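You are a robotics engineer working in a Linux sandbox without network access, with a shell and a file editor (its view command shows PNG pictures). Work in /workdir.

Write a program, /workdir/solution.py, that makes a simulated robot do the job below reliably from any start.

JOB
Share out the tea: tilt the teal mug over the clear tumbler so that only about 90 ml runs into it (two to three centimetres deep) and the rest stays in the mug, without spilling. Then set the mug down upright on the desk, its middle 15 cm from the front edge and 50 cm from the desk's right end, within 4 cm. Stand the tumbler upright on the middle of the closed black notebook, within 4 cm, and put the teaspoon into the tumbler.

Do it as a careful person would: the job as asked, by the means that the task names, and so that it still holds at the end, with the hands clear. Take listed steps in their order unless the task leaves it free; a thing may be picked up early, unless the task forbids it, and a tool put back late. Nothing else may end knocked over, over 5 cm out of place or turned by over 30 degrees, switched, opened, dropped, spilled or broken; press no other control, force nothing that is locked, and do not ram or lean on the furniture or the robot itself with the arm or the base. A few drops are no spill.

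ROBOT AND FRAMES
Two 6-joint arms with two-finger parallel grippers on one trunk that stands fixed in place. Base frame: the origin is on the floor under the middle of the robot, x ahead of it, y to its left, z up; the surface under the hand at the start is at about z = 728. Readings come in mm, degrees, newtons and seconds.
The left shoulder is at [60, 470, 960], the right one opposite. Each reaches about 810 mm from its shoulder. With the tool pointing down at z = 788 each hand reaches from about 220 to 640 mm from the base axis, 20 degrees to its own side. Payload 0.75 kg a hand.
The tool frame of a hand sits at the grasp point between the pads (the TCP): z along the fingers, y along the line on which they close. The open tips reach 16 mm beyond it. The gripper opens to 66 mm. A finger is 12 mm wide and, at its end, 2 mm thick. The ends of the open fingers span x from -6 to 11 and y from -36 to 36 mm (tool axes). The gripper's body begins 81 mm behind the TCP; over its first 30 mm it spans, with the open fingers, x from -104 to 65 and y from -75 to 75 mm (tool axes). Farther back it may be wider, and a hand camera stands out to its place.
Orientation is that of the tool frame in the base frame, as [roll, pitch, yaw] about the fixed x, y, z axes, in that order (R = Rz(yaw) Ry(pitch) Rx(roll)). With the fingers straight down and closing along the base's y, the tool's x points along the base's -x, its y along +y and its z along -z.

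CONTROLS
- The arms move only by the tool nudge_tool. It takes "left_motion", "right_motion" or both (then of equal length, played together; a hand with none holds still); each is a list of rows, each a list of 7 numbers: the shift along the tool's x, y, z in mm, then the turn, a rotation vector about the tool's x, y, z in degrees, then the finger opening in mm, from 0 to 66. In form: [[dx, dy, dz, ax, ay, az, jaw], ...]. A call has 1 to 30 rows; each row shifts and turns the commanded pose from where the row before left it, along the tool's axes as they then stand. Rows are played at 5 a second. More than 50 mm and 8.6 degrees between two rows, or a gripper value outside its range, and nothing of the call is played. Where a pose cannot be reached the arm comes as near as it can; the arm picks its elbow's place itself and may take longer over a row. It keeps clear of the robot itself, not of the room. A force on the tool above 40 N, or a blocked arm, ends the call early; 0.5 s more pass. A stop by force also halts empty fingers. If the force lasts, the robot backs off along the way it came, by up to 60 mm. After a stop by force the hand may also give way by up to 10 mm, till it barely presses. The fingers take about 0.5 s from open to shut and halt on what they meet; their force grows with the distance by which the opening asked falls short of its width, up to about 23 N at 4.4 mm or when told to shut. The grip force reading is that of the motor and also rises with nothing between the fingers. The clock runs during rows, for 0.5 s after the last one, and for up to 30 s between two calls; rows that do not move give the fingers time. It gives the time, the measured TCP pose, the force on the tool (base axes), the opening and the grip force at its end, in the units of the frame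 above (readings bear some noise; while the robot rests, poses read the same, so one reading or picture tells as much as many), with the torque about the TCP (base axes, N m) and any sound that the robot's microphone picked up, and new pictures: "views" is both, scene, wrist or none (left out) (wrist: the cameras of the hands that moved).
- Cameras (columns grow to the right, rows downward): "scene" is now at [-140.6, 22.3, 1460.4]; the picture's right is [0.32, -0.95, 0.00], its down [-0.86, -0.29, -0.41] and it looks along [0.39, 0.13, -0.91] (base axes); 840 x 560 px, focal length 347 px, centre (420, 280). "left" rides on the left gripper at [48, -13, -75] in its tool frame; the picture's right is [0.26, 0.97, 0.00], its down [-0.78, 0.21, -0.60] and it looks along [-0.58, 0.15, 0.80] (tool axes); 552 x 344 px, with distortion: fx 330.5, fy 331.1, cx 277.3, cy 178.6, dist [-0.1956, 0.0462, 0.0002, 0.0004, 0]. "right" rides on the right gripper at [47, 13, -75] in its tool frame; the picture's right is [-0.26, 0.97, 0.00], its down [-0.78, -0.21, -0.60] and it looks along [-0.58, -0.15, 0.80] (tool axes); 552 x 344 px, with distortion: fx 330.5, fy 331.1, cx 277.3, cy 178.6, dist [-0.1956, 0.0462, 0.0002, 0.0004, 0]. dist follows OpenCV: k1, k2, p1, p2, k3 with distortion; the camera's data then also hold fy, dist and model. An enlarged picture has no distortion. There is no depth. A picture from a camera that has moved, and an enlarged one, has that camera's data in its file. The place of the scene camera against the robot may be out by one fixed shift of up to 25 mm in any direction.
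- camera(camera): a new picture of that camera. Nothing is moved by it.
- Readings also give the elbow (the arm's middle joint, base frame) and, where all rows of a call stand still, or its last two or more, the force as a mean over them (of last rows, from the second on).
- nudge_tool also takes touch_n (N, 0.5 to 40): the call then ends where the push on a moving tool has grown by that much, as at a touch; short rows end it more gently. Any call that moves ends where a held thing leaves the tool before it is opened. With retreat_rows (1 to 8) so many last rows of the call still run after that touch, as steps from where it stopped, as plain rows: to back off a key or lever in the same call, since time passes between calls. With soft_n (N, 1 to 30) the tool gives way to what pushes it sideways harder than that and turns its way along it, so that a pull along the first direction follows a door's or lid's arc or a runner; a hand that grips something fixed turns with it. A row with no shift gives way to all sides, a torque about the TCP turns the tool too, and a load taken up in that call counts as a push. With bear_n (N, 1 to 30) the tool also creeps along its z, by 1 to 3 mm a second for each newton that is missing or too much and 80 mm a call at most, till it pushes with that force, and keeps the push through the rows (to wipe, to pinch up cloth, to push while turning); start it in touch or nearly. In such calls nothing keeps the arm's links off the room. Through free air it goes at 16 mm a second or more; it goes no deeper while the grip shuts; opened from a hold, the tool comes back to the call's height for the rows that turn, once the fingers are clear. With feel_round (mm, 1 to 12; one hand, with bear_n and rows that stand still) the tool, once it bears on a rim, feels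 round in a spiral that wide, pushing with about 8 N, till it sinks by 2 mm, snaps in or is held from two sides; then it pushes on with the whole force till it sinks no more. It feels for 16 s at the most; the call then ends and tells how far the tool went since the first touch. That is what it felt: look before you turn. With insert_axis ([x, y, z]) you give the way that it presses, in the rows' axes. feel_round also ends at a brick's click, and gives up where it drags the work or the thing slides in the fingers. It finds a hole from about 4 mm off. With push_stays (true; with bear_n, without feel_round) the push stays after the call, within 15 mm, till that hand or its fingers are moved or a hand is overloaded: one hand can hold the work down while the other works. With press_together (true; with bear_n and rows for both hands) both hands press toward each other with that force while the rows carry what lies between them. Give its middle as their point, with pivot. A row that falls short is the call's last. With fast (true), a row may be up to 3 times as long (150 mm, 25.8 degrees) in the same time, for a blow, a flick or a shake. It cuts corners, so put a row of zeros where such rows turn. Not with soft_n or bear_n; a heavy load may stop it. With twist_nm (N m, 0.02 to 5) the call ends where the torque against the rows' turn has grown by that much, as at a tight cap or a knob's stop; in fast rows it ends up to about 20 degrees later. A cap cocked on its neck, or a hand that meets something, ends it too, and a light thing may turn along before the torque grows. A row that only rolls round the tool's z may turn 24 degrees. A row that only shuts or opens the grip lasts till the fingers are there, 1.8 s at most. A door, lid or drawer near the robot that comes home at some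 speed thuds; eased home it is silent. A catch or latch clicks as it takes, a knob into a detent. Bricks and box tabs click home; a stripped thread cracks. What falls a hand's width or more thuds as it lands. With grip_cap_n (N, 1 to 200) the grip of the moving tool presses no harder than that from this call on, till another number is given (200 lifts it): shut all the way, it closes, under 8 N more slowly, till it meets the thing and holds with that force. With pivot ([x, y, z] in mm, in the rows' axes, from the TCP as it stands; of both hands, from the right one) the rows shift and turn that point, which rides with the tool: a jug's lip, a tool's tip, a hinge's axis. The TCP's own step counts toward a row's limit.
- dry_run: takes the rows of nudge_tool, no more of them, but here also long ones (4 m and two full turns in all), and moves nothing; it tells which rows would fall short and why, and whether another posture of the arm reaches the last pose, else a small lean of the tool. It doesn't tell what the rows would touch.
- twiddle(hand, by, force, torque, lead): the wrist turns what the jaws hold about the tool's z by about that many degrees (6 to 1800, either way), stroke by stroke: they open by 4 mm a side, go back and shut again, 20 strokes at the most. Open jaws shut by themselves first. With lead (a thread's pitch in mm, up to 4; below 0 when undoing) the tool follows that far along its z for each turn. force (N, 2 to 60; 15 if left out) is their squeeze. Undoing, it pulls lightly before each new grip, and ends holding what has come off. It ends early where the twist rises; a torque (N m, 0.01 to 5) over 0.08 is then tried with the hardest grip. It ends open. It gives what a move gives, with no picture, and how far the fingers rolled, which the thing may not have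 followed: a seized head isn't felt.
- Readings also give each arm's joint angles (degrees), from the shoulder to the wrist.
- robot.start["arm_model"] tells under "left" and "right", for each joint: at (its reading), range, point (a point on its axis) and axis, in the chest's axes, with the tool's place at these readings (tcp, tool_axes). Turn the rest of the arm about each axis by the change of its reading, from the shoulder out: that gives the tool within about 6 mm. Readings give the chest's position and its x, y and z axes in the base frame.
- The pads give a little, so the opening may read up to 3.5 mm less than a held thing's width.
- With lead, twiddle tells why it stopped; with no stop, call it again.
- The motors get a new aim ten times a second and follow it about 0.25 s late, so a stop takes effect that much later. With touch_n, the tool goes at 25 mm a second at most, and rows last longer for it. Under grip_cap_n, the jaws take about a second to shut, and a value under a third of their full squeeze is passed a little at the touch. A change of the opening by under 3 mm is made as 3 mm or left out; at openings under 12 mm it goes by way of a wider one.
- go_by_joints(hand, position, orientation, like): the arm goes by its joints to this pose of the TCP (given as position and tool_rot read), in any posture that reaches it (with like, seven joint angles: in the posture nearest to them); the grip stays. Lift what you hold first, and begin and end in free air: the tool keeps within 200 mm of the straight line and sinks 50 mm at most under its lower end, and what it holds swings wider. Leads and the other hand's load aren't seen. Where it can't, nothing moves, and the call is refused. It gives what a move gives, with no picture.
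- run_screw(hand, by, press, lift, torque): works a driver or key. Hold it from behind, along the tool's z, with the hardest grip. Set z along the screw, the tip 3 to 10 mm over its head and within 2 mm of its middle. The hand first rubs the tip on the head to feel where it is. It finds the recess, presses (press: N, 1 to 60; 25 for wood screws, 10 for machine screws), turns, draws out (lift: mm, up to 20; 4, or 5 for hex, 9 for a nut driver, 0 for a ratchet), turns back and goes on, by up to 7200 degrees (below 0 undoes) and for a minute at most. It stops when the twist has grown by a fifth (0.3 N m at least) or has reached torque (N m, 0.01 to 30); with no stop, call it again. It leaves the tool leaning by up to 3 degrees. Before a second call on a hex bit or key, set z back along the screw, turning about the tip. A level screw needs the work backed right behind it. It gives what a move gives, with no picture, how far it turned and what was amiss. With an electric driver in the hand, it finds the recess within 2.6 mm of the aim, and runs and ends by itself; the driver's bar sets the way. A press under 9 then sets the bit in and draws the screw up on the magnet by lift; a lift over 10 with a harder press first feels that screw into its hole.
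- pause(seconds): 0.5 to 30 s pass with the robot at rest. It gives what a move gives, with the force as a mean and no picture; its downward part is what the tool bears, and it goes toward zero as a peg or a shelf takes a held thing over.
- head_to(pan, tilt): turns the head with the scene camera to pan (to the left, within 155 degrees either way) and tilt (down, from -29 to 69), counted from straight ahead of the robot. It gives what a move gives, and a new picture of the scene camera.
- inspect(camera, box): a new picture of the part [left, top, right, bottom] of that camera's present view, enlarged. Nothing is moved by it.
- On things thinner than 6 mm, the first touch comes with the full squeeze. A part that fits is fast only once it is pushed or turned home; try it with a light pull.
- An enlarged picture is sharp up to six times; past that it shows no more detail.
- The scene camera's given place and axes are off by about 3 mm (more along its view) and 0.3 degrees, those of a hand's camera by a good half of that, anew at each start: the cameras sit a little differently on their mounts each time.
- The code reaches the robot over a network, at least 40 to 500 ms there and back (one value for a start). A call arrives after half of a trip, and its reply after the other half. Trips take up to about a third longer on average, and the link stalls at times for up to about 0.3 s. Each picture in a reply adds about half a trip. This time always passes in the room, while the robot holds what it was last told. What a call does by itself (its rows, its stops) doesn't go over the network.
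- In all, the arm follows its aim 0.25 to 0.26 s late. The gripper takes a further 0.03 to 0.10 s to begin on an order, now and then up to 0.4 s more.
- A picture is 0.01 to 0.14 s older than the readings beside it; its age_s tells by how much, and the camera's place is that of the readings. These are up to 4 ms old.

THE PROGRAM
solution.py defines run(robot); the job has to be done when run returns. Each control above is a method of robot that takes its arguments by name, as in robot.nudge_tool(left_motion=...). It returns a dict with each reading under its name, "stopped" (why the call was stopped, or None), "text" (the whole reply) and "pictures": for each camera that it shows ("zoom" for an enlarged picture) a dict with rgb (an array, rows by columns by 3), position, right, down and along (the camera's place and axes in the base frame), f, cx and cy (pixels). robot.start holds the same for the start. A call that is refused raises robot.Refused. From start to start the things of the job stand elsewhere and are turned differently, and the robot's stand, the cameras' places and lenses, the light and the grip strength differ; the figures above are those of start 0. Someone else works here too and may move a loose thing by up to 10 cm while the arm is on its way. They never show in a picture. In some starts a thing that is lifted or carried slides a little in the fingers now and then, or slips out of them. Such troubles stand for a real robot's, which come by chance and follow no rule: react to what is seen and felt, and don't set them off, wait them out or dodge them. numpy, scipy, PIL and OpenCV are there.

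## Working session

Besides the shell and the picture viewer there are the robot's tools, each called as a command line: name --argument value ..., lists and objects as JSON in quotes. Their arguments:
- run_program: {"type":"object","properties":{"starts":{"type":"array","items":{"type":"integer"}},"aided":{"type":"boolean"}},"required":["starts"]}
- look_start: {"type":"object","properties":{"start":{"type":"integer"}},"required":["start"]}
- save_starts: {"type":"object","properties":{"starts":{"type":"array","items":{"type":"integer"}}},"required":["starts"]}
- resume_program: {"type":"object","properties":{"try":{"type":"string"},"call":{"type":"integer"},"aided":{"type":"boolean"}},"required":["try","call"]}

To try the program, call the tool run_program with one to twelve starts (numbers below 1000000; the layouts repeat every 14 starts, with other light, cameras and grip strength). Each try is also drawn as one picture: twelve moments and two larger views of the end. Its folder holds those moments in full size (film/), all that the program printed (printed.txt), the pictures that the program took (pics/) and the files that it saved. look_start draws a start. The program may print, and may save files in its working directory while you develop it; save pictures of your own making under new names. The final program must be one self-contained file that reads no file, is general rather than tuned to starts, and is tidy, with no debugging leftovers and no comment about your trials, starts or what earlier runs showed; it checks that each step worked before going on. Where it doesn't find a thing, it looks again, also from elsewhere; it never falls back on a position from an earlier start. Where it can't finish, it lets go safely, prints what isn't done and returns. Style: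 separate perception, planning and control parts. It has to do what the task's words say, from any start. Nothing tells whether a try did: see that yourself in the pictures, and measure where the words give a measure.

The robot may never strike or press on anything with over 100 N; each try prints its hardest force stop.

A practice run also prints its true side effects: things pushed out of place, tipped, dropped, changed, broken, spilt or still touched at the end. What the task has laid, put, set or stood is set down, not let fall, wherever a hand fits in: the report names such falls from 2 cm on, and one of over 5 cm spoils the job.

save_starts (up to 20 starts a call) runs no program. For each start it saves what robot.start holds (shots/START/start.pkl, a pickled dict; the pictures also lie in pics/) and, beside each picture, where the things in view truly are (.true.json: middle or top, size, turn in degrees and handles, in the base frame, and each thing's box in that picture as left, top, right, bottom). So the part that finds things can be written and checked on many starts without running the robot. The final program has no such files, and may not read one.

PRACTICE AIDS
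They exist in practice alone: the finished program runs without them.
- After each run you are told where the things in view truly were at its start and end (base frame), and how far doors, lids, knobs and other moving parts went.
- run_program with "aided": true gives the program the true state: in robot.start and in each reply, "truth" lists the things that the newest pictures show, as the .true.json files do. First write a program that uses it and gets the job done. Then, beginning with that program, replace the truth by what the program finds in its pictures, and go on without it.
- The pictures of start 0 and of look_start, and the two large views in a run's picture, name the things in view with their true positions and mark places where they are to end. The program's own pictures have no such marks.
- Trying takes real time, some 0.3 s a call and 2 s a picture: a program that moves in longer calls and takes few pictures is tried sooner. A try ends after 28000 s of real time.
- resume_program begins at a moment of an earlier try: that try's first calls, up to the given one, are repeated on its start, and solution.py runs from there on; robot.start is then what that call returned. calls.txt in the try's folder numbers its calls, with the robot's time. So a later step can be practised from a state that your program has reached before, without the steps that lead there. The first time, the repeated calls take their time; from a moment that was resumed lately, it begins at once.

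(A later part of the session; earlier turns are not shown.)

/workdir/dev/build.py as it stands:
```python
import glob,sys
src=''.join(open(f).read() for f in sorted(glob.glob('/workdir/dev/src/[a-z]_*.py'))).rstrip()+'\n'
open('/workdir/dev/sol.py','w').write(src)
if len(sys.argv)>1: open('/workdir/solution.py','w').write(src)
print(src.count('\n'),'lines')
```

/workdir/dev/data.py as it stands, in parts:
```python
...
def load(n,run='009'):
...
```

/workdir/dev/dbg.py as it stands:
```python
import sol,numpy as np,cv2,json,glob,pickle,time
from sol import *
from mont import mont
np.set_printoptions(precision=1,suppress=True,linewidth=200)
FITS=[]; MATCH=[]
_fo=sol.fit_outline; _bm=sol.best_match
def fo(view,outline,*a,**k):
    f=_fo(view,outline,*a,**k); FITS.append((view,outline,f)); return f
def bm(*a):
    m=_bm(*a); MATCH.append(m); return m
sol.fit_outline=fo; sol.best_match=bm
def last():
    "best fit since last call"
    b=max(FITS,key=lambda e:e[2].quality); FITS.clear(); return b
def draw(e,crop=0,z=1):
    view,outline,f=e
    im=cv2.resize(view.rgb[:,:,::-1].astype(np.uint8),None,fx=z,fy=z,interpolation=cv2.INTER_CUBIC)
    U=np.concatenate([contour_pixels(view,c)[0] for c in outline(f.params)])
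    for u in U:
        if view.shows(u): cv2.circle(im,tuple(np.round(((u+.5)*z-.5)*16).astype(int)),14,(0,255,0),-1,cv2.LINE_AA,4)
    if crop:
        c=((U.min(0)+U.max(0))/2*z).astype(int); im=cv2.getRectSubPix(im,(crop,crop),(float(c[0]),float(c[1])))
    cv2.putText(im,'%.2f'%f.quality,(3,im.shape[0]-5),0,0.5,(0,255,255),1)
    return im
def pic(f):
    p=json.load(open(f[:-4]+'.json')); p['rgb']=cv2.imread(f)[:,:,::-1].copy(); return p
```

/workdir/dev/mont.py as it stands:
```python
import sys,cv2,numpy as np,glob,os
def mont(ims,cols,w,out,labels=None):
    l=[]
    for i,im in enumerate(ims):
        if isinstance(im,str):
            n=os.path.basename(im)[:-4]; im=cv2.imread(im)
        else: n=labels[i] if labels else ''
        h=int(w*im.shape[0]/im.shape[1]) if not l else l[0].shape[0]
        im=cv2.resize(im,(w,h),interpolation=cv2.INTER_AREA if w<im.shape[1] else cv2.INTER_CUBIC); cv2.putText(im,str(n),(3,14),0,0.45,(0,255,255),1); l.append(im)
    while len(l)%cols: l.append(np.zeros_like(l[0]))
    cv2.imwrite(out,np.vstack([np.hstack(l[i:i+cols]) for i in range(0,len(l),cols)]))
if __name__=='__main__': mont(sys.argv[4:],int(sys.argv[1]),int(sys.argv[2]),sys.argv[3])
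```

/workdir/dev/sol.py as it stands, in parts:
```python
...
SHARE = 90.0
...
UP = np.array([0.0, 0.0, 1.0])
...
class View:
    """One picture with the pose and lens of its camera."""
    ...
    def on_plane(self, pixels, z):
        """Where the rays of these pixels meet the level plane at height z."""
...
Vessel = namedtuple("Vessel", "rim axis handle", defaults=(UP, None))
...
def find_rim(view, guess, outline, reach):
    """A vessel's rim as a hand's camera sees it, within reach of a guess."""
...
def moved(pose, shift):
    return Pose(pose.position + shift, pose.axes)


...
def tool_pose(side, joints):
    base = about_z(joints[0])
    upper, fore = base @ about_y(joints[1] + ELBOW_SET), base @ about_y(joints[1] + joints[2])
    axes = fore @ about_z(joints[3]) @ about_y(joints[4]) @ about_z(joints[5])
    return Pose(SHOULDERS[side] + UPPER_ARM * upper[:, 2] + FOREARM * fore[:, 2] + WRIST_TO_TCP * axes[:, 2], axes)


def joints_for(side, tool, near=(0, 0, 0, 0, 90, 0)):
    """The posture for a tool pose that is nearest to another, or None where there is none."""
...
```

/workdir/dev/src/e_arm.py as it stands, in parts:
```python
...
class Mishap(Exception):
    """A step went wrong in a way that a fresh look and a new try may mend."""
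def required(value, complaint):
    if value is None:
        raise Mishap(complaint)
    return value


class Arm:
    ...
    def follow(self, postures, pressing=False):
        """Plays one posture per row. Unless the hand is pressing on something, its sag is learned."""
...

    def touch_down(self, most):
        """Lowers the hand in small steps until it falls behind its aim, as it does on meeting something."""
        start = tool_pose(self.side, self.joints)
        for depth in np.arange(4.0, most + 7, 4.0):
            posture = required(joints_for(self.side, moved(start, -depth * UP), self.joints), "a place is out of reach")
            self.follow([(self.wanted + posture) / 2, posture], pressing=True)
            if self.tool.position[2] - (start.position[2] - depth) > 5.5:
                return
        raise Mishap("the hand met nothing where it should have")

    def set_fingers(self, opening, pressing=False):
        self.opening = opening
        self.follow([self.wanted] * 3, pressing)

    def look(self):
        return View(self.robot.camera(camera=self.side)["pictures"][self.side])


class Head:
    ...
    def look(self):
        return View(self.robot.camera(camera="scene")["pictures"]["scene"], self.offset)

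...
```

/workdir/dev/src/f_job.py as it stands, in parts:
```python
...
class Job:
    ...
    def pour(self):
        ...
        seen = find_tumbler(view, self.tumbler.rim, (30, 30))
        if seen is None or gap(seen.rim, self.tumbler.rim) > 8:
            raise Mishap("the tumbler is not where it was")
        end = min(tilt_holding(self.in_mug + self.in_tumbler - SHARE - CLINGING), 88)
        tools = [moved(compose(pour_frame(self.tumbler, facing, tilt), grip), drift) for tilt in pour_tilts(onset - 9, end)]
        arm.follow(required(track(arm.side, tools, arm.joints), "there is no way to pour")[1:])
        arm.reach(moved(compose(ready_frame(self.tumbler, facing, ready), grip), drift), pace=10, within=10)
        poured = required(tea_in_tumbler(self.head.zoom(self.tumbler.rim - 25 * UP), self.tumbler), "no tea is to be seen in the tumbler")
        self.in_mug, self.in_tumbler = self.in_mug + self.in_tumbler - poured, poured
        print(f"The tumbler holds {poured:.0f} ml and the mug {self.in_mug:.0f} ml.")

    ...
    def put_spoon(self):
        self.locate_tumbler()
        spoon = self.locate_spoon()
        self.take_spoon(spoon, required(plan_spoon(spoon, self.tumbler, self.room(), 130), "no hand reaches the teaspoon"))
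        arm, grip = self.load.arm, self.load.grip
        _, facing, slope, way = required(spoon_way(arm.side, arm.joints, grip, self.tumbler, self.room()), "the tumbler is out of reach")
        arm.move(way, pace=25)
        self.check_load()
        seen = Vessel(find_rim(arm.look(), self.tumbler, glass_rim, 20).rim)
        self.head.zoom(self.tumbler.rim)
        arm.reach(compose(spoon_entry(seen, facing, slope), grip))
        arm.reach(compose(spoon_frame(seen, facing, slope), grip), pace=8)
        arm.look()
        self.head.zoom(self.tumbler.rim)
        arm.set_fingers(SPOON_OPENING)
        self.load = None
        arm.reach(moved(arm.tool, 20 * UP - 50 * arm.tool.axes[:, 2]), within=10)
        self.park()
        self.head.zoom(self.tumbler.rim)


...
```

View /workdir/runs/013_start0/film.png

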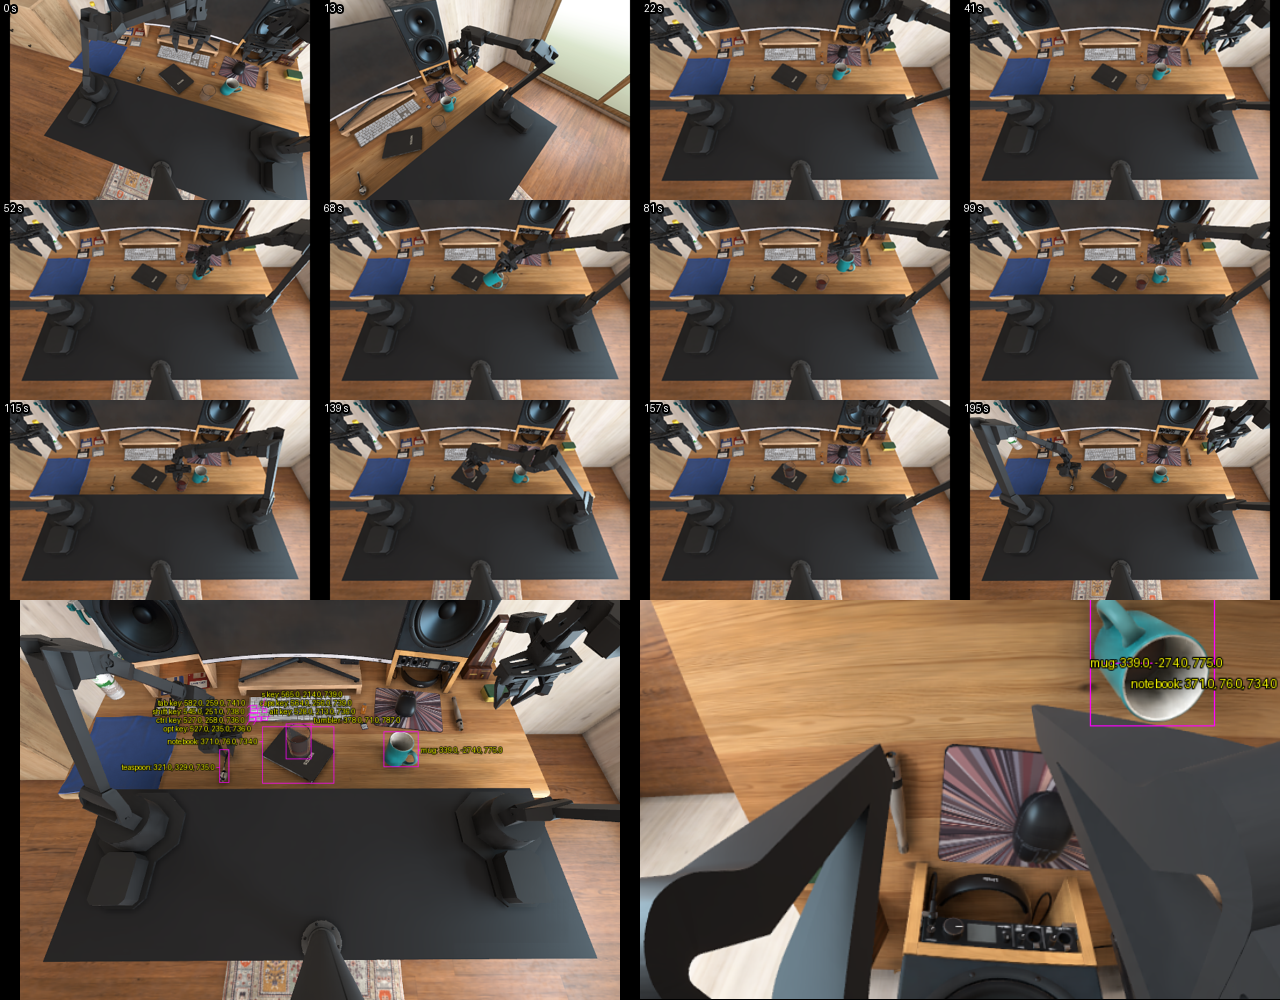

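View /tmp/a.png

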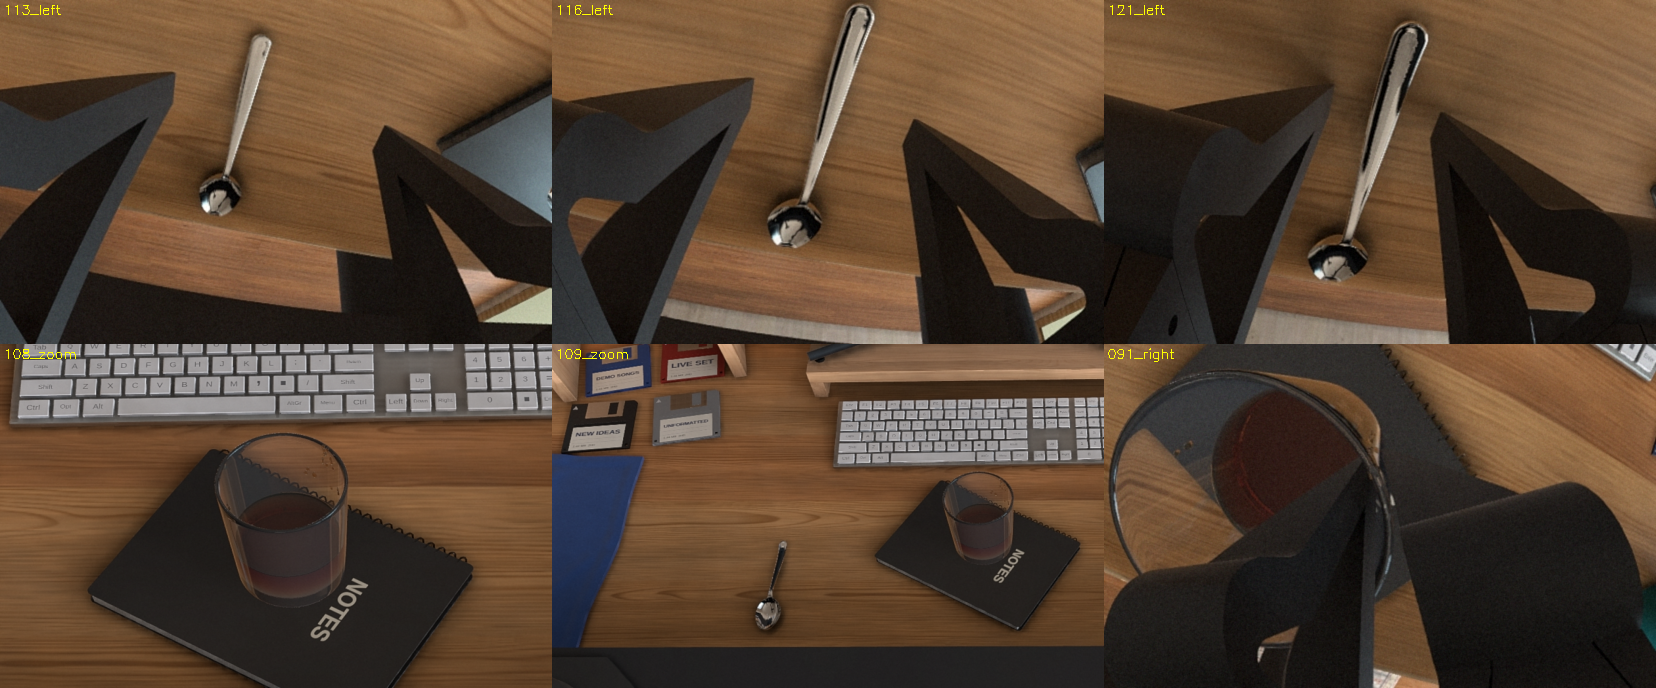

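```bash
cd /workdir/dev; cat > t7.py <<'E'
import pickle,sys,numpy as np
np.set_printoptions(precision=1,suppress=True,linewidth=200)
d=pickle.load(open(sys.argv[1]+'/trace.pkl','rb'))
a,b=int(sys.argv[2]),int(sys.argv[3]); s=sys.argv[4]
for n,name,r in d['calls']:
    if a<=n<=b and name=='nudge_tool':
        print(n,r[s+'_position'],r[s+'_tool_rot'],r[s+'_force'],r.get(s+'_mean force'),r[s+'_width'],r[s+'_grasp_force'])
E
python t7.py ../runs/013_start0 88 98 left; python t7.py ../runs/013_start0 73 81 right;  python t7.py ../runs/013_start0 45 54 right; tail -15 ../runs/013_start0/calls.txt | cut -c1-300
```

```text
88 [382.9, 431.9, 944.6] [-174.4, 1.6, 96.0] [-11.2, 1.6, -1.1] None 66.0 0.1
89 [396.0, 316.3, 811.8] [179.9, 9.4, -0.7] [-10.0, 5.6, 3.7] None 66.0 0.1
91 [362.3, 325.6, 768.0] [-179.9, 10.2, -2.9] [3.8, -1.4, 5.8] None 49.9 0.0
93 [360.2, 323.4, 747.6] [179.9, 10.3, -3.2] [3.0, -0.2, 6.6] None 32.0 0.0
94 [359.1, 323.3, 744.5] [179.9, 10.5, -3.2] [1.7, 0.4, 11.5] None 32.5 1.4
95 [359.2, 323.3, 744.4] [179.9, 10.4, -3.1] [-9.6, 4.1, 20.6] None 32.8 1.8
96 [359.4, 323.2, 744.3] [179.9, 10.4, -3.0] [-17.7, 8.4, 29.3] None 33.0 2.5
98 [361.0, 323.3, 744.5] [179.7, 10.4, -2.3] [-1.3, -5.1, 9.1] [-18.26, 11.07, 31.08] 26.0 0.1
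73 [388.3, 35.6, 845.4] [173.0, -12.7, 38.9] [-2.8, -2.9, 0.2] None 4.2 22.9
74 [388.9, 35.7, 842.2] [173.1, -12.7, 38.9] [-0.6, -0.6, 0.9] None 4.2 22.9
75 [388.9, 35.8, 839.1] [173.1, -12.8, 39.0] [2.4, 5.5, 1.7] None 4.2 22.5
76 [388.3, 34.8, 833.6] [173.1, -12.6, 39.2] [-0.8, 0.6, 1.9] None 4.2 23.0
77 [388.7, 34.4, 830.0] [173.0, -12.6, 39.0] [-5.2, -8.6, -0.4] None 4.2 23.2
78 [389.0, 34.3, 828.8] [173.0, -12.7, 39.0] [-4.2, -9.4, 3.3] None 4.2 22.4
79 [390.6, 34.8, 827.6] [173.0, -12.9, 39.0] [-4.9, -9.9, 4.3] None 4.2 23.1
80 [390.9, 34.5, 827.2] [172.9, -12.9, 39.0] [4.2, 8.9, 1.1] [4.72, 8.29, 1.42] 40.0 0.1
81 [391.2, 35.4, 887.3] [173.1, -12.9, 38.5] [0.3, -0.6, -8.0] None 40.0 0.1
45 [342.2, -230.7, 840.1] [-178.6, -1.2, -164.4] [-9.8, -10.6, -1.8] None 3.6 23.0
46 [343.1, -230.0, 837.5] [-178.6, -0.9, -164.5] [0.2, -0.9, 1.1] None 3.6 23.0
47 [341.5, -231.2, 832.5] [-178.5, -1.1, -164.5] [2.4, 1.8, 3.3] None 3.6 22.9
48 [341.5, -231.0, 828.5] [-178.5, -1.1, -164.5] [1.8, 1.6, 4.0] None 3.6 22.9
49 [341.1, -230.1, 824.8] [-178.5, -1.1, -164.5] [2.8, 0.8, 3.3] None 3.6 22.7
50 [340.8, -230.2, 821.3] [-178.4, -1.1, -164.5] [0.3, -0.5, 5.7] None 3.6 22.7
51 [341.6, -229.3, 820.9] [-178.6, -0.8, -164.4] [1.9, 1.3, 14.2] None 3.6 22.4
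52 [342.7, -228.3, 820.6] [-178.8, -0.4, -164.4] [2.0, 3.8, 20.7] None 3.9 23.2
53 [340.9, -230.0, 813.7] [-178.4, -1.2, -164.4] [-0.7, 0.1, 4.4] [0.59, 1.3, 7.76] 39.8 0.0
54 [341.2, -229.9, 879.1] [-178.5, -0.6, -164.5] [0.3, -0.4, -9.4] None 39.8 0.2
84 157.2 s nudge_tool
85 161.8 s nudge_tool
86 162.0 s inspect
87 162.3 s inspect
88 178.5 s nudge_tool
89 185.0 s nudge_tool
90 185.1 s camera
91 188.1 s nudge_tool
92 188.3 s camera
93 190.2 s nudge_tool
94 191.3 s nudge_tool
95 192.4 s nudge_tool
96 193.4 s nudge_tool
97 193.8 s camera
98 194.8 s nudge_tool
```

```bash
cd /workdir/dev; cat > t8.py <<'E'
from dbg import *
d=pickle.load(open('../runs/013_start0/trace.pkl','rb'))
C={n:r for n,_,r in d['calls']}
for n,px in((90,[(174,73),(386,126)]),(92,[(201,79),(363,120)]),(97,[(229,84),(338,113)])):
    r=C[n]; 
    rr=r if 'left_position' in r else C[n-1]
    v=View(r['pictures']['left']); R=Rotation.from_euler('xyz',rr['left_tool_rot'],degrees=True).as_matrix(); p=np.array(rr['left_position'])
    v.position=R.T@(v.position-p); v.axes=v.axes@R
    for u,s in zip(px,(-1,1)):
        a=v.on_plane(u,0); b=v.on_plane(u,20); w=rr['left_width']
        t=(s*w/2-a[1])/(b[1]-a[1]); print(n,w,a+t*(b-a),'at z=16',v.on_plane(u,16))
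E
python t8.py
```

```text
90 66.0 [ 10.5 -33.   18.5] at z=16 [ 11.6 -32.4  16. ]
90 66.0 [11.7 33.  15. ] at z=16 [11.3 33.5 16. ]
92 49.9 [  8.9 -24.9  21.8] at z=16 [ 11.3 -24.1  16. ]
92 49.9 [11.8 24.9 13.9] at z=16 [10.9 25.8 16. ]
97 33.0 [ 10.7 -16.5  18.9] at z=16 [ 11.9 -16.4  16. ]
97 33.0 [12.1 16.5 14.1] at z=16 [11.3 17.1 16. ]
```

```bash
cd /workdir/dev; python - <<'E'
import re
p='src/e_arm.py'; s=open(p).read()
old=s[s.index('    def touch_down'):s.index('    def look(self):\n        return View(self.robot.camera(camera=self.side)')]
new='''    def touch_down(self, most):
        """Lowers the hand in small steps until it falls behind its aim, then lets it rest on what it has met."""
        start = tool_pose(self.side, self.joints)
        for depth in np.arange(3.0, most + 7, 3.0):
            posture = required(joints_for(self.side, moved(start, -depth * UP), self.joints), "a place is out of reach")
            self.follow([(self.wanted + posture) / 2, posture], pressing=True)
            if self.tool.position[2] - (start.position[2] - depth) > 5.0:
                self.wanted, self.slack = self.joints, -0.5 * self.slack
                self.follow([self.wanted] * 2, pressing=True)
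                return
        raise Mishap("the hand met nothing where it should have")

    def set_fingers(self, opening, pressing=False):
        self.opening = opening
        self.follow([self.wanted] * 3, pressing)

'''
s=s.replace(old,new)
s=s.replace('''    def look(self):
        return View(self.robot.camera(camera="scene")["pictures"]["scene"], self.offset)

''','')
open(p,'w').write(s)
p='src/f_job.py'; s=open(p).read()
s=s.replace('''        self.in_mug, self.in_tumbler = self.in_mug + self.in_tumbler - poured, poured
''','''        self.in_mug, self.in_tumbler = self.in_mug + self.in_tumbler - SHARE, poured
''')
s=s.replace('''        seen = Vessel(find_rim(arm.look(), self.tumbler, glass_rim, 20).rim)
''','''        seen = Vessel((find_rim(arm.look(), self.tumbler, glass_rim, 20) or self.tumbler).rim)
''')
open(p,'w').write(s)
E
python build.py; cat ../solution.py
```

```text
1355 lines
import sys
sys.path.insert(0,'/workdir/dev')
from tracer import run
```

run_program --starts '[0,1,2,3]' --aided true

```text
start 0: the program ran to its end; ended at 66 s after 35 calls; force stops 0; side effects: mug tipped; mug is still touched; picture: runs/014_start0/film.png
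truly, at the start (base frame, mm): mug middle [378.0, -285.0, 775.0], turned -93.0 degrees; tumbler middle [289.0, -140.0, 774.0], turned -37.0 degrees; desk front top [335.0, -100.0, 728.0], turned -90.0 degrees; notebook middle [371.0, 76.0, 734.0], turned 149.0 degrees; teaspoon middle [320.0, 323.0, 735.0], turned -180.0 degrees; memory card middle [496.0, -168.0, 729.0], turned -78.0 degrees; monitor power button middle [671.0, -215.0, 868.0], slid to -0.0 (shut 0.0, open 2.0); enter key middle [534.0, -110.0, 736.0], slid to -0.0 (shut 0.0, open 2.0); keypad point key middle [534.0, -92.0, 736.0], slid to -0.0 (shut 0.0, open 2.0); usb stick middle [579.0, -172.0, 732.0], turned -105.0 degrees; keypad three key middle [552.0, -92.0, 738.0], slid to -0.0 (shut 0.0, open 2.0); wireless mouse middle [595.0, -338.0, 752.0], turned -104.0 degrees; keypad zero key middle [533.0, -66.0, 736.0], slid to -0.0 (shut 0.0, open 2.0); keypad plus key middle [571.0, -109.0, 739.0], slid to -0.0 (shut 0.0, open 2.0); keypad two key middle [552.0, -74.0, 738.0], slid to -0.0 (shut 0.0, open 2.0); keypad six key middle [571.0, -91.0, 739.0], slid to -0.0 (shut 0.0, open 2.0)
truly, at the end (base frame, mm): mug middle [260.0, -83.0, 888.0], turned -154.0 degrees; tumbler middle [289.0, -140.0, 774.0], turned -37.0 degrees; desk front top [335.0, -100.0, 728.0], turned -90.0 degrees; notebook middle [371.0, 76.0, 734.0], turned 149.0 degrees; teaspoon middle [320.0, 323.0, 735.0], turned -180.0 degrees; keypad point key middle [534.0, -92.0, 736.0], slid to -0.0 (shut 0.0, open 2.0); keypad zero key middle [533.0, -66.0, 736.0], slid to -0.0 (shut 0.0, open 2.0); enter key middle [534.0, -110.0, 736.0], slid to -0.0 (shut 0.0, open 2.0); right key middle [533.0, -34.0, 736.0],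 slid to -0.0 (shut 0.0, open 2.0); down key middle [532.0, -16.0, 736.0], slid to -0.0 (shut 0.0, open 2.0); left key middle [532.0, 1.0, 736.0], slid to -0.0 (shut 0.0, open 2.0); keypad three key middle [552.0, -92.0, 738.0], slid to -0.0 (shut 0.0, open 2.0); keypad two key middle [552.0, -74.0, 738.0], slid to -0.0 (shut 0.0, open 2.0); keypad equals key middle [553.0, -109.0, 738.0], slid to -0.0 (shut 0.0, open 2.0); keypad one key middle [552.0, -56.0, 738.0], slid to -0.0 (shut 0.0, open 2.0); right ctrl key middle [531.0, 27.0, 736.0], slid to -0.0 (shut 0.0, open 2.0)
truly, parts that move: monitor power button slides from 0 (shut) to 2 (open) mm: -0 at the start, -0 to -0 on the way, -0 at the end; enter key slides from 0 (shut) to 2 (open) mm: -0 at the start, -0 to -0 on the way, -0 at the end; keypad point key slides from 0 (shut) to 2 (open) mm: -0 at the start, -0 to -0 on the way, -0 at the end; keypad three key slides from 0 (shut) to 2 (open) mm: -0 at the start, -0 to -0 on the way, -0 at the end; keypad zero key slides from 0 (shut) to 2 (open) mm: -0 at the start, -0 to -0 on the way, -0 at the end; keypad plus key slides from 0 (shut) to 2 (open) mm: -0 at the start, -0 to -0 on the way, -0 at the end; keypad two key slides from 0 (shut) to 2 (open) mm: -0 at the start, -0 to -0 on the way, -0 at the end; keypad six key slides from 0 (shut) to 2 (open) mm: -0 at the start, -0 to -0 on the way, -0 at the end
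*k)
           ~^^^^^^^^^^
  File "/workdir/dev/sol.py", line 1240, in mug_error
    seen = required(find_held_mug(view, guess), "the mug is not to be seen in the hand")
  File "/workdir/dev/sol.py", line 917, in required
    raise Mishap(complaint)
sol.Mishap: the mug is not to be seen in the hand

start 1: the program ran to its end; ended at 201 s after 93 calls; force stops 0; side effects: none; picture: runs/014_start1/film.png
truly, at the start (base frame, mm): mug middle [431.0, -298.0, 775.0], turned 80.0 degrees; tumbler middle [395.0, -136.0, 774.0], turned 73.0 degrees; desk front top [385.0, -150.0, 728.0], turned -90.0 degrees; notebook middle [344.0, 60.0, 734.0], turned -81.0 degrees; teaspoon middle [392.0, 299.0, 735.0], turned -111.0 degrees; altgr key middle [580.0, 23.0, 736.0], slid to -0.0 (shut 0.0, open 2.0); menu key middle [581.0, 0.0, 736.0], slid to -0.0 (shut 0.0, open 2.0); space bar middle [579.0, 93.0, 736.0], slid to -0.0 (shut 0.0, open 2.0); right ctrl key middle [581.0, -23.0, 736.0], slid to -0.0 (shut 0.0, open 2.0); memory card middle [546.0, -218.0, 729.0], turned -78.0 degrees; left key middle [582.0, -49.0, 736.0], slid to -0.0 (shut 0.0, open 2.0); point key middle [599.0, 32.0, 738.0], slid to -0.0 (shut 0.0, open 2.0); comma key middle [599.0, 49.0, 738.0], slid to -0.0 (shut 0.0, open 2.0); slash key middle [599.0, 14.0, 738.0], slid to -0.0 (shut 0.0, open 2.0); m key middle [598.0, 67.0, 738.0], slid to -0.0 (shut 0.0, open 2.0); n key middle [598.0, 85.0, 738.0], slid to -0.0 (shut 0.0, open 2.0)
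truly, at the end (base frame, mm): mug middle [402.0, -333.0, 775.0], turned -140.0 degrees; tumbler middle [351.0, 55.0, 787.0], turned -18.0 degrees; desk front top [385.0, -150.0, 728.0], turned -90.0 degrees; notebook middle [344.0, 60.0, 734.0], turned -81.0 degrees; teaspoon middle [366.0, 345.0, 735.0], turned -116.0 degrees; ctrl key middle [577.0, 208.0, 736.0], slid to -0.0 (shut 0.0, open 2.0); opt key middle [577.0, 185.0, 736.0], slid to -0.0 (shut 0.0, open 2.0); shift key middle [595.0, 201.0, 738.0], slid to -0.0 (shut 0.0, open 2.0); alt key middle [578.0, 162.0, 736.0], slid to -0.0 (shut 0.0, open 2.0); caps key middle [614.0, 206.0, 739.0], slid to -0.0 (shut 0.0, open 2.0); z key middle [596.0, 173.0, 738.0], slid to -0.0 (shut 0.0, open 2.0); a key middle [614.0, 182.0, 739.0], slid to -0.0 (shut 0.0, open 2.0); tab key middle [632.0, 209.0, 741.0], slid to -0.0 (shut 0.0, open 2.0); x key middle [596.0, 155.0, 738.0], slid to -0.0 (shut 0.0, open 2.0); s key middle [615.0, 164.0, 739.0], slid to -0.0 (shut 0.0, open 2.0); q key middle [633.0, 187.0, 741.0], slid to -0.0 (shut 0.0, open 2.0)
truly, parts that move: altgr key slides from 0 (shut) to 2 (open) mm: -0 at the start, -0 to -0 on the way, -0 at the end; menu key slides from 0 (shut) to 2 (open) mm: -0 at the start, -0 to -0 on the way, -0 at the end; space bar slides from 0 (shut) to 2 (open) mm: -0 at the start, -0 to -0 on the way, -0 at the end; right ctrl key slides from 0 (shut) to 2 (open) mm: -0 at the start, -0 to -0 on the way, -0 at the end; left key slides from 0 (shut) to 2 (open) mm: -0 at the start, -0 to -0 on the way, -0 at the end; point key slides from 0 (shut) to 2 (open) mm: -0 at the start, -0 to -0 on the way, -0 at the end; comma key slides from 0 (shut) to 2 (open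) mm: -0 at the start, -0 to -0 on the way, -0 at the end; slash key slides from 0 (shut) to 2 (open) mm: -0 at the start, -0 to -0 on the way, -0 at the end
The tumbler holds 96 ml and the mug 28 ml.
line 1319, in take_spoon
    seen = required(find_spoon(arm.look(), seen.centre, (2 * leeway,) * 2, seen.yaw + np.arange(-12, 13, 3), 10), "the teaspoon is not where it was")
  File "/workdir/dev/sol.py", line 917, in required
    raise Mishap(complaint)
sol.Mishap: the teaspoon is not where it was

start 2: the program ran to its end; ended at 211 s after 103 calls; force stops 1, the hardest at 40 N; side effects: none; picture: runs/014_start2/film.png
truly, at the start (base frame, mm): mug middle [302.0, -214.0, 775.0], turned 112.0 degrees; tumbler middle [307.0, -40.0, 774.0], turned 133.0 degrees; desk front top [335.0, -100.0, 728.0], turned -90.0 degrees; notebook middle [383.0, 137.0, 734.0], turned -100.0 degrees; teaspoon middle [364.0, 315.0, 735.0], turned 103.0 degrees; altgr key middle [530.0, 73.0, 736.0], slid to -0.0 (shut 0.0, open 2.0); menu key middle [531.0, 50.0, 736.0], slid to -0.0 (shut 0.0, open 2.0); memory card middle [496.0, -168.0, 729.0], turned -78.0 degrees; space bar middle [529.0, 143.0, 736.0], slid to -0.0 (shut 0.0, open 2.0); right ctrl key middle [531.0, 27.0, 736.0], slid to -0.0 (shut 0.0, open 2.0); left key middle [532.0, 1.0, 736.0], slid to -0.0 (shut 0.0, open 2.0); point key middle [549.0, 82.0, 738.0], slid to -0.0 (shut 0.0, open 2.0); comma key middle [549.0, 99.0, 738.0], slid to -0.0 (shut 0.0, open 2.0); slash key middle [549.0, 64.0, 738.0], slid to -0.0 (shut 0.0, open 2.0); m key middle [548.0, 117.0, 738.0], slid to -0.0 (shut 0.0, open 2.0); n key middle [548.0, 135.0, 738.0], slid to -0.0 (shut 0.0, open 2.0)
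truly, at the end (base frame, mm): mug middle [373.0, -271.0, 775.0], turned -125.0 degrees; tumbler middle [379.0, 139.0, 787.0], turned 147.0 degrees; desk front top [335.0, -100.0, 728.0], turned -90.0 degrees; notebook middle [383.0, 137.0, 734.0], turned -100.0 degrees; teaspoon middle [364.0, 315.0, 735.0], turned 103.0 degrees; ctrl key middle [527.0, 258.0, 736.0], slid to -0.0 (shut 0.0, open 2.0); opt key middle [527.0, 235.0, 736.0], slid to -0.0 (shut 0.0, open 2.0); alt key middle [528.0, 213.0, 736.0], slid to -0.0 (shut 0.0, open 2.0); shift key middle [545.0, 251.0, 738.0], slid to -0.0 (shut 0.0, open 2.0); z key middle [546.0, 223.0, 738.0], slid to -0.0 (shut 0.0, open 2.0); x key middle [546.0, 205.0, 738.0], slid to -0.0 (shut 0.0, open 2.0); caps key middle [564.0, 256.0, 739.0], slid to -0.0 (shut 0.0, open 2.0); c key middle [547.0, 187.0, 738.0], slid to -0.0 (shut 0.0, open 2.0); a key middle [564.0, 232.0, 739.0], slid to -0.0 (shut 0.0, open 2.0); s key middle [565.0, 214.0, 739.0], slid to -0.0 (shut 0.0, open 2.0); v key middle [547.0, 170.0, 738.0], slid to -0.0 (shut 0.0, open 2.0)
truly, parts that move: altgr key slides from 0 (shut) to 2 (open) mm: -0 at the start, -0 to -0 on the way, -0 at the end; menu key slides from 0 (shut) to 2 (open) mm: -0 at the start, -0 to -0 on the way, -0 at the end; space bar slides from 0 (shut) to 2 (open) mm: -0 at the start, -0 to -0 on the way, -0 at the end; right ctrl key slides from 0 (shut) to 2 (open) mm: -0 at the start, -0 to -0 on the way, -0 at the end; left key slides from 0 (shut) to 2 (open) mm: -0 at the start, -0 to -0 on the way, -0 at the end; point key slides from 0 (shut) to 2 (open) mm: -0 at the start, -0 to -0 on the way, -0 at the end; comma key slides from 0 (shut) to 2 (open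) mm: -0 at the start, -0 to -0 on the way, -0 at the end; slash key slides from 0 (shut) to 2 (open) mm: -0 at the start, -0 to -0 on the way, -0 at the end
The tumbler holds 97 ml and the mug 62 ml.
dir/dev/sol.py", line 964, in follow
    raise Mishap(f"the {self.side} arm stopped: {reply['stopped']}")
sol.Mishap: the left arm stopped: stopped in row 2 (left hand): the force on the tool passed its limit at 40 N (the readings are from after the stop); the commanded pose is now the measured one

start 3: the program ran to its end; ended at 61 s after 27 calls; force stops 0; side effects: none; picture: runs/014_start3/film.png
truly, at the start (base frame, mm): mug middle [407.0, -176.0, 775.0], turned 176.0 degrees; tumbler middle [445.0, -37.0, 774.0], turned 7.0 degrees; desk front top [385.0, -100.0, 728.0], turned -90.0 degrees; notebook middle [378.0, 135.0, 734.0], turned 93.0 degrees; teaspoon middle [452.0, 296.0, 735.0], turned -56.0 degrees
truly, at the end (base frame, mm): mug middle [425.0, -142.0, 775.0], turned 174.0 degrees; tumbler middle [445.0, -37.0, 774.0], turned 7.0 degrees; desk front top [385.0, -100.0, 728.0], turned -90.0 degrees; notebook middle [378.0, 135.0, 734.0], turned 93.0 degrees; teaspoon middle [452.0, 296.0, 735.0], turned -56.0 degrees; memory card middle [546.0, -168.0, 729.0], turned -78.0 degrees; enter key middle [584.0, -110.0, 736.0], slid to -0.0 (shut 0.0, open 2.0); keypad point key middle [584.0, -92.0, 736.0], slid to -0.0 (shut 0.0, open 2.0); keypad zero key middle [583.0, -66.0, 736.0], slid to -0.0 (shut 0.0, open 2.0); keypad equals key middle [603.0, -109.0, 738.0], slid to -0.0 (shut 0.0, open 2.0); keypad three key middle [602.0, -92.0, 738.0], slid to -0.0 (shut 0.0, open 2.0); keypad two key middle [602.0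, -74.0, 738.0], slid to -0.0 (shut 0.0, open 2.0); right key middle [583.0, -34.0, 736.0], slid to -0.0 (shut 0.0, open 2.0); keypad one key middle [602.0, -56.0, 738.0], slid to -0.0 (shut 0.0, open 2.0); keypad plus key middle [621.0, -109.0, 739.0], slid to -0.0 (shut 0.0, open 2.0); keypad six key middle [621.0, -91.0, 739.0], slid to -0.0 (shut 0.0, open 2.0)
truly, parts that move: right speaker power switch turns from -11 (shut) to 11 (open) degrees: -11 at the start, -11 to -11 on the way, -11 at the end; monitor power button slides from 0 (shut) to 2 (open) mm: -0 at the start, -0 to -0 on the way, -0 at the end; right mouse button slides from 0 (shut) to 1 (open) mm: -0 at the start, -0 to -0 on the way, -0 at the end; scroll wheel turns from 0 (shut) to 360 (open) degrees: 0 at the start, 0 to 0 on the way, 0 at the end; left mouse button slides from 0 (shut) to 1 (open) mm: -0 at the start, -0 to -0 on the way, -0 at the end; input two gain knob turns from 0 (shut) to 270 (open) degrees: 0 at the start, 0 to 0 on the way, 0 at the end; monitor mix knob turns from 0 (shut) to 270 (open) degrees: 135 at the start, 135 to 135 on the way, 135 at the end; input one gain knob turns from 0 (shut) to 270 (open) degrees: 0 at the start, 0 to 0 on the way, 0 at the end
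y: fl(s,P,*a,**k)
         ~~^^^^^^^^^^^^
  File "/workdir/dev/sol.py", line 964, in follow
    raise Mishap(f"the {self.side} arm stopped: {reply['stopped']}")
sol.Mishap: the right arm stopped: stopped in row 9 (right hand): the held thing left the tool; the commanded pose is now the measured one
```

```bash
cd /workdir/runs; cut -c1-170 014_start0/log.txt | sed -n '/^take_vessel/,/MISHAP/p'; echo; cut -c1-170 014_start3/log.txt | sed -n '/^share_tea/,/MISHAP/p'; echo;  cut -c1-170 014_start1/log.txt | sed -n '/^put_spoon/,/MISHAP/p'; echo; cut -c1-170 014_start2/log.txt | sed -n '/^put_spoon/,/MISHAP/p'
```

```text
take_vessel [19] mug[378.0, -285.0, 775.0]/-93.0/0 tum[289.0, -140.0, 774.0]/-37.0/0 not[371.0, 76.0, 734.0]/149.0/0 tea[320.0, 323.0, 735.0]/-180.0/0
  [20] r n=17 at [ 345.1 -252.7  874.3] err [-0.5 -2.2 -2.7] w=40.0 t=47
  [21] find_rim: rim[ 376.6 -270.5  822.6] tilt 1.6@-75 h-93 q=0.88 pic=21
  [22] r n=6 at [ 342.3 -255.2  845.5] err [-0.8  1.1  0.9] w=40.0 t=49
  [23] find_rim: rim[ 378.1 -271.5  823.4] tilt 1.7@-38 h-93 q=0.81 pic=23
  [24] r n=7 at [ 345.5 -257.8  812.8] err [ 0.9 -0.5  1.4] w=40.0 t=52
  [25] find_rim: rim[ 379.8 -272.5  824. ] tilt 1.8@-21 h-93 q=0.77 pic=25
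  [26] r n=3 at [ 345.2 -257.9  812.2] err [-0.6 -0.4 -0.4] w=5.2 t=54
  [27] r n=14 at [ 344.6 -258.3  928.4] err [-0.6 -0.4 -4.5] w=5.2 t=57
  [28] find_rim: rim[ 372.8 -274.4  936.6] tilt 11.4@-58 hNone q=0.44 pic=28
  grip [ 30.6   0.  -13.7] [ -9.4   6.3 -56.2] drift [ 0.7 -7.8 -0. ]
pour [28] mug[378.0, -290.0, 874.0]/-96.0/1 tum[289.0, -140.0, 774.0]/-37.0/0 not[371.0, 76.0, 734.0]/149.0/0 tea[320.0, 323.0, 735.0]/-180.0/0
  [29] r n=18 at [277.7 -73.9 953.2] err [-0.9 -1.4 -2.7] w=5.2 t=62
  [30] find_tumbler: rim[ 289.9 -138.8  818.7] tilt 0.0@0 hNone q=0.49 pic=30
  [31] find_rim: rim[ 283.3 -106.7  953.7] tilt 40.8@-80 hNone q=0.48 pic=31
  grip [ 24.9   0.  -22.1] [-14.    6.1 -55.2] drift [ 0.7 -7.8 -0. ]
  [32] find_held_mug: rim[ 285.1 -101.7  924.8] tilt 27.2@-71 hNone q=0.66 pic=32
  mug_error grip [ 72.7 -14.6 -29.2] [ -0.3   1.9 -57.3] drift [ -5.7 -51.7  22.4]
  [33] r n=8 at [282.3 -90.6 965.8] err [ 1.2 -1.3  2.2] w=5.2 t=65
  [34] r n=2 at [280.9 -90.4 963.9] err [-0.2 -1.1  0.3] w=5.2 t=66
  [35] find_held_mug: None q=0.20 pic=35
MISHAP in mug_error the mug is not to be seen in the hand

share_tea [14] mug[407.0, -176.0, 775.0]/176.0/0 tum[445.0, -37.0, 774.0]/7.0/0 not[378.0, 135.0, 734.0]/93.0/0 tea[452.0, 296.0, 735.0]/-56.0/0
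  [16] find_mug: rim[ 424.3 -178.5  824. ] tilt 0.0@0 h177 q=0.89 pic=16
  [17] find_tumbler: rim[444.6 -39.4 818.7] tilt 0.0@0 hNone q=0.90 pic=17
  [18] find_tumbler: rim[444.8 -39.3 818.7] tilt 0.0@0 hNone q=0.89 pic=18
  [19] tea_in_mug: 148.9 q=1.00 pic=19
  [19] plan_pour: right face 67 lean -0 q=0.00
take_vessel [19] mug[407.0, -176.0, 775.0]/176.0/0 tum[445.0, -37.0, 774.0]/7.0/0 not[378.0, 135.0, 734.0]/93.0/0 tea[452.0, 296.0, 735.0]/-56.0/0
  [20] r n=19 at [ 433.4 -138.8  874.3] err [-5.2  6.2 -2.7] w=40.0 t=50
  [21] find_rim: rim[ 421.3 -171.2  824.3] tilt 0.4@121 h177 q=0.66 pic=21
  [22] r n=6 at [ 434.4 -138.9  846.2] err [-1.1 -1.2 -0.1] w=40.0 t=53
  [23] find_rim: rim[ 420.8 -171.7  824.2] tilt 1.6@-136 h177 q=0.61 pic=23
  [24] r n=6 at [ 435.2 -137.7  813. ] err [0.2 0.5 0.8] w=40.0 t=56
  [25] find_rim: rim[ 419.9 -172.6  824.8] tilt 1.4@-137 h177 q=0.58 pic=25
  [26] r n=3 at [ 435.3 -138.5  812.7] err [ 0.3 -1.4  0.3] w=4.9 t=58
STOPPED stopped in row 9 (right hand): the held thing left the tool; the commanded pose is now the measured one | clock: 60.8
left_position: [290.0, 519.3, 1048.2]
left_tool_rot: [-178.8, 0.1, -168.1]
left_force: [3.4, 1.1, 4.0]
left_torque: [-0.07, 0.39, 0.01]
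left_width: 66.0
left_grasp_force: 0.1
left_joint angles: [-13.1, -23.4, 0.0, 115.6, 1.2, 87.8, -1.3]
left_elbow: [-2.9, 455.0, 1259.0]
right_position: 
  [27] r n=14 at [ 434.9 -138.7  897.2] err [ -0.4  -0.2 -36.2] w=0.0 t=61
MISHAP in take_vessel the right arm stopped: stopped in row 9 (right hand): the held thing left the tool; the commanded pose is now the measured one

put_spoon [85] mug[402.0, -333.0, 775.0]/-140.0/0 tum[351.0, 55.0, 787.0]/-18.0/0 not[344.0, 60.0, 734.0]/-81.0/0 tea[392.0, 299.0, 735.0]/-111.0/0
  [86] find_tumbler: rim[351.1  55.2 831.7] tilt 0.0@0 hNone q=0.64 pic=86
  [87] find_spoon: [393.4 299.9 726.6] yaw 250 q=0.99 m=0.80 pic=87
  [87] plan_spoon: left face -110 lean -20 q=0.00
take_spoon [87] mug[402.0, -333.0, 775.0]/-140.0/0 tum[351.0, 55.0, 787.0]/-18.0/0 not[344.0, 60.0, 734.0]/-81.0/0 tea[392.0, 299.0, 735.0]/-111.0/0
  [88] l n=18 at [381.2 454.7 946. ] err [-1.2 -7.  -1.5] w=65.9 t=191
  [89] l n=18 at [425.3 379.7 802.2] err [ 1.5 -2.6  1.2] w=65.9 t=196
  [90] find_spoon: [383.  299.6 713.2] yaw 248 q=0.90 m=0.54 pic=90
  [91] l n=11 at [398.4 336.5 762.3] err [ 0.  -0.5  2. ] w=50.0 t=199
  [92] l n=2 at [397.6 336.9 760.1] err [-0.8 -0.1 -0.2] w=50.0 t=200
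  [93] find_spoon: None q=0.33 m=0.07 pic=93
MISHAP in take_spoon the teaspoon is not where it was

put_spoon [94] mug[373.0, -271.0, 775.0]/-125.0/0 tum[379.0, 139.0, 787.0]/147.0/0 not[383.0, 137.0, 734.0]/-100.0/0 tea[364.0, 315.0, 735.0]/103.0/0
  [95] find_tumbler: rim[379.4 138.4 831.7] tilt 0.0@0 hNone q=0.59 pic=95
  [96] find_spoon: [365.2 313.1 728. ] yaw 102 q=0.90 m=0.88 pic=96
  [96] plan_spoon: left face 102 lean -0 q=0.00
take_spoon [96] mug[373.0, -271.0, 775.0]/-125.0/0 tum[379.0, 139.0, 787.0]/147.0/0 not[383.0, 137.0, 734.0]/-100.0/0 tea[364.0, 315.0, 735.0]/103.0/0
  [97] l n=27 at [372.7 244.5 814.4] err [-4.7 -9.8  0.4] w=66.0 t=203
  [98] find_spoon: [359.4 301.5 717.3] yaw 105 q=0.87 m=0.83 pic=98
  [99] l n=10 at [367.6 266.3 763. ] err [-1.1 -1.4 -0.3] w=50.0 t=206
  [100] find_spoon: [360.2 307.5 717.2] yaw 106 q=0.79 m=0.88 pic=100
  [101] l n=5 at [368.4 272.8 744.3] err [-1.4 -1.   4.1] w=31.3 t=208
  [102] l n=2 at [368.8 272.9 744.2] err [-1.  -0.9  4. ] w=30.6 t=210
STOPPED stopped in row 2 (left hand): the force on the tool passed its limit at 40 N (the readings are from after the stop); the commanded pose is now the measured one | 
left_position: [368.4, 272.7, 744.6]
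left_tool_rot: [-180.0, 0.0, -74.1]
left_force: [0.0, -0.4, 7.0]
left_torque: [-0.15, -0.23, 0.05]
left_width: 30.9
left_grasp_force: 0.1
left_joint angles: [32.6, 29.2, 0.0, 116.8, 0.0, 33.9, 138.4]
left_elbow: [226.8, 362.8, 1192.9]
right_position:
  [103] l n=2 at [368.4 272.7 744.6] err [-1.4 -1.1  4.4] w=30.9 t=211
MISHAP in take_spoon the left arm stopped: stopped in row 2 (left hand): the force on the tool passed its limit at 40 N (the readings are from after the stop); the comman
```

```bash
cd /workdir/runs; ls 014_start0/pics 014_start3/pics | grep png | tr '\n' ' '; cd ../dev; python mont.py 3 552 /tmp/a.png $(ls ../runs/014_start0/pics/*.png | tail -6) $(ls ../runs/014_start3/pics/*.png | tail -1) $(ls ../runs/014_start1/pics/*.png | tail -2); python t7.py ../runs/014_start3 24 28 right; python t7.py ../runs/014_start2 99 104 left; grep -c . ../runs/014_start3/calls.txt; ls ../runs/014_start3/film
```

```text
000_left.png 000_right.png 000_scene.png 004_scene.png 005_zoom.png 006_zoom.png 007_zoom.png 008_scene.png 009_scene.png 014_right.png 015_zoom.png 020_zoom.png 021_zoom.png 022_zoom.png 023_zoom.png 024_zoom.png 027_right.png 029_right.png 032_right.png 036_right.png 038_zoom.png 039_right.png 041_zoom.png 044_zoom.png 000_left.png 000_right.png 000_scene.png 004_scene.png 005_zoom.png 006_zoom.png 007_zoom.png 008_scene.png 009_scene.png 014_right.png 015_zoom.png 020_zoom.png 021_zoom.png 022_zoom.png 023_zoom.png 024_zoom.png 027_right.png 029_right.png 032_right.png 24 [435.2, -137.7, 813.0] [-180.0, 0.4, 156.6] [1.1, -0.7, 5.6] None 40.0 0.1
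26 [435.3, -138.5, 812.7] [-179.9, 0.6, 156.9] [-1.8, -2.1, 5.7] [-1.38, -2.31, 5.56] 4.9 26.0
27 [434.9, -138.7, 897.2] [-179.4, 0.2, 156.8] [2.8, 1.7, 1.4] None 0.0 20.1
99 [367.6, 266.3, 763.0] [179.7, 0.0, -74.0] [3.2, -2.8, 5.6] None 50.0 0.1
101 [368.4, 272.8, 744.3] [180.0, -0.1, -74.4] [4.0, -5.1, 15.8] None 31.3 0.0
102 [368.8, 272.9, 744.2] [-179.9, -0.2, -74.2] [-14.6, 6.6, 23.6] None 30.6 0.1
103 [368.4, 272.7, 744.6] [-180.0, 0.0, -74.1] [0.0, -0.4, 7.0] None 30.9 0.1
27
00_0s.png
01_5s.png
02_11s.png
03_15s.png
04_18s.png
05_24s.png
06_37s.png
07_43s.png
08_50s.png
09_56s.png
10_61s.png
11_61s.png
```

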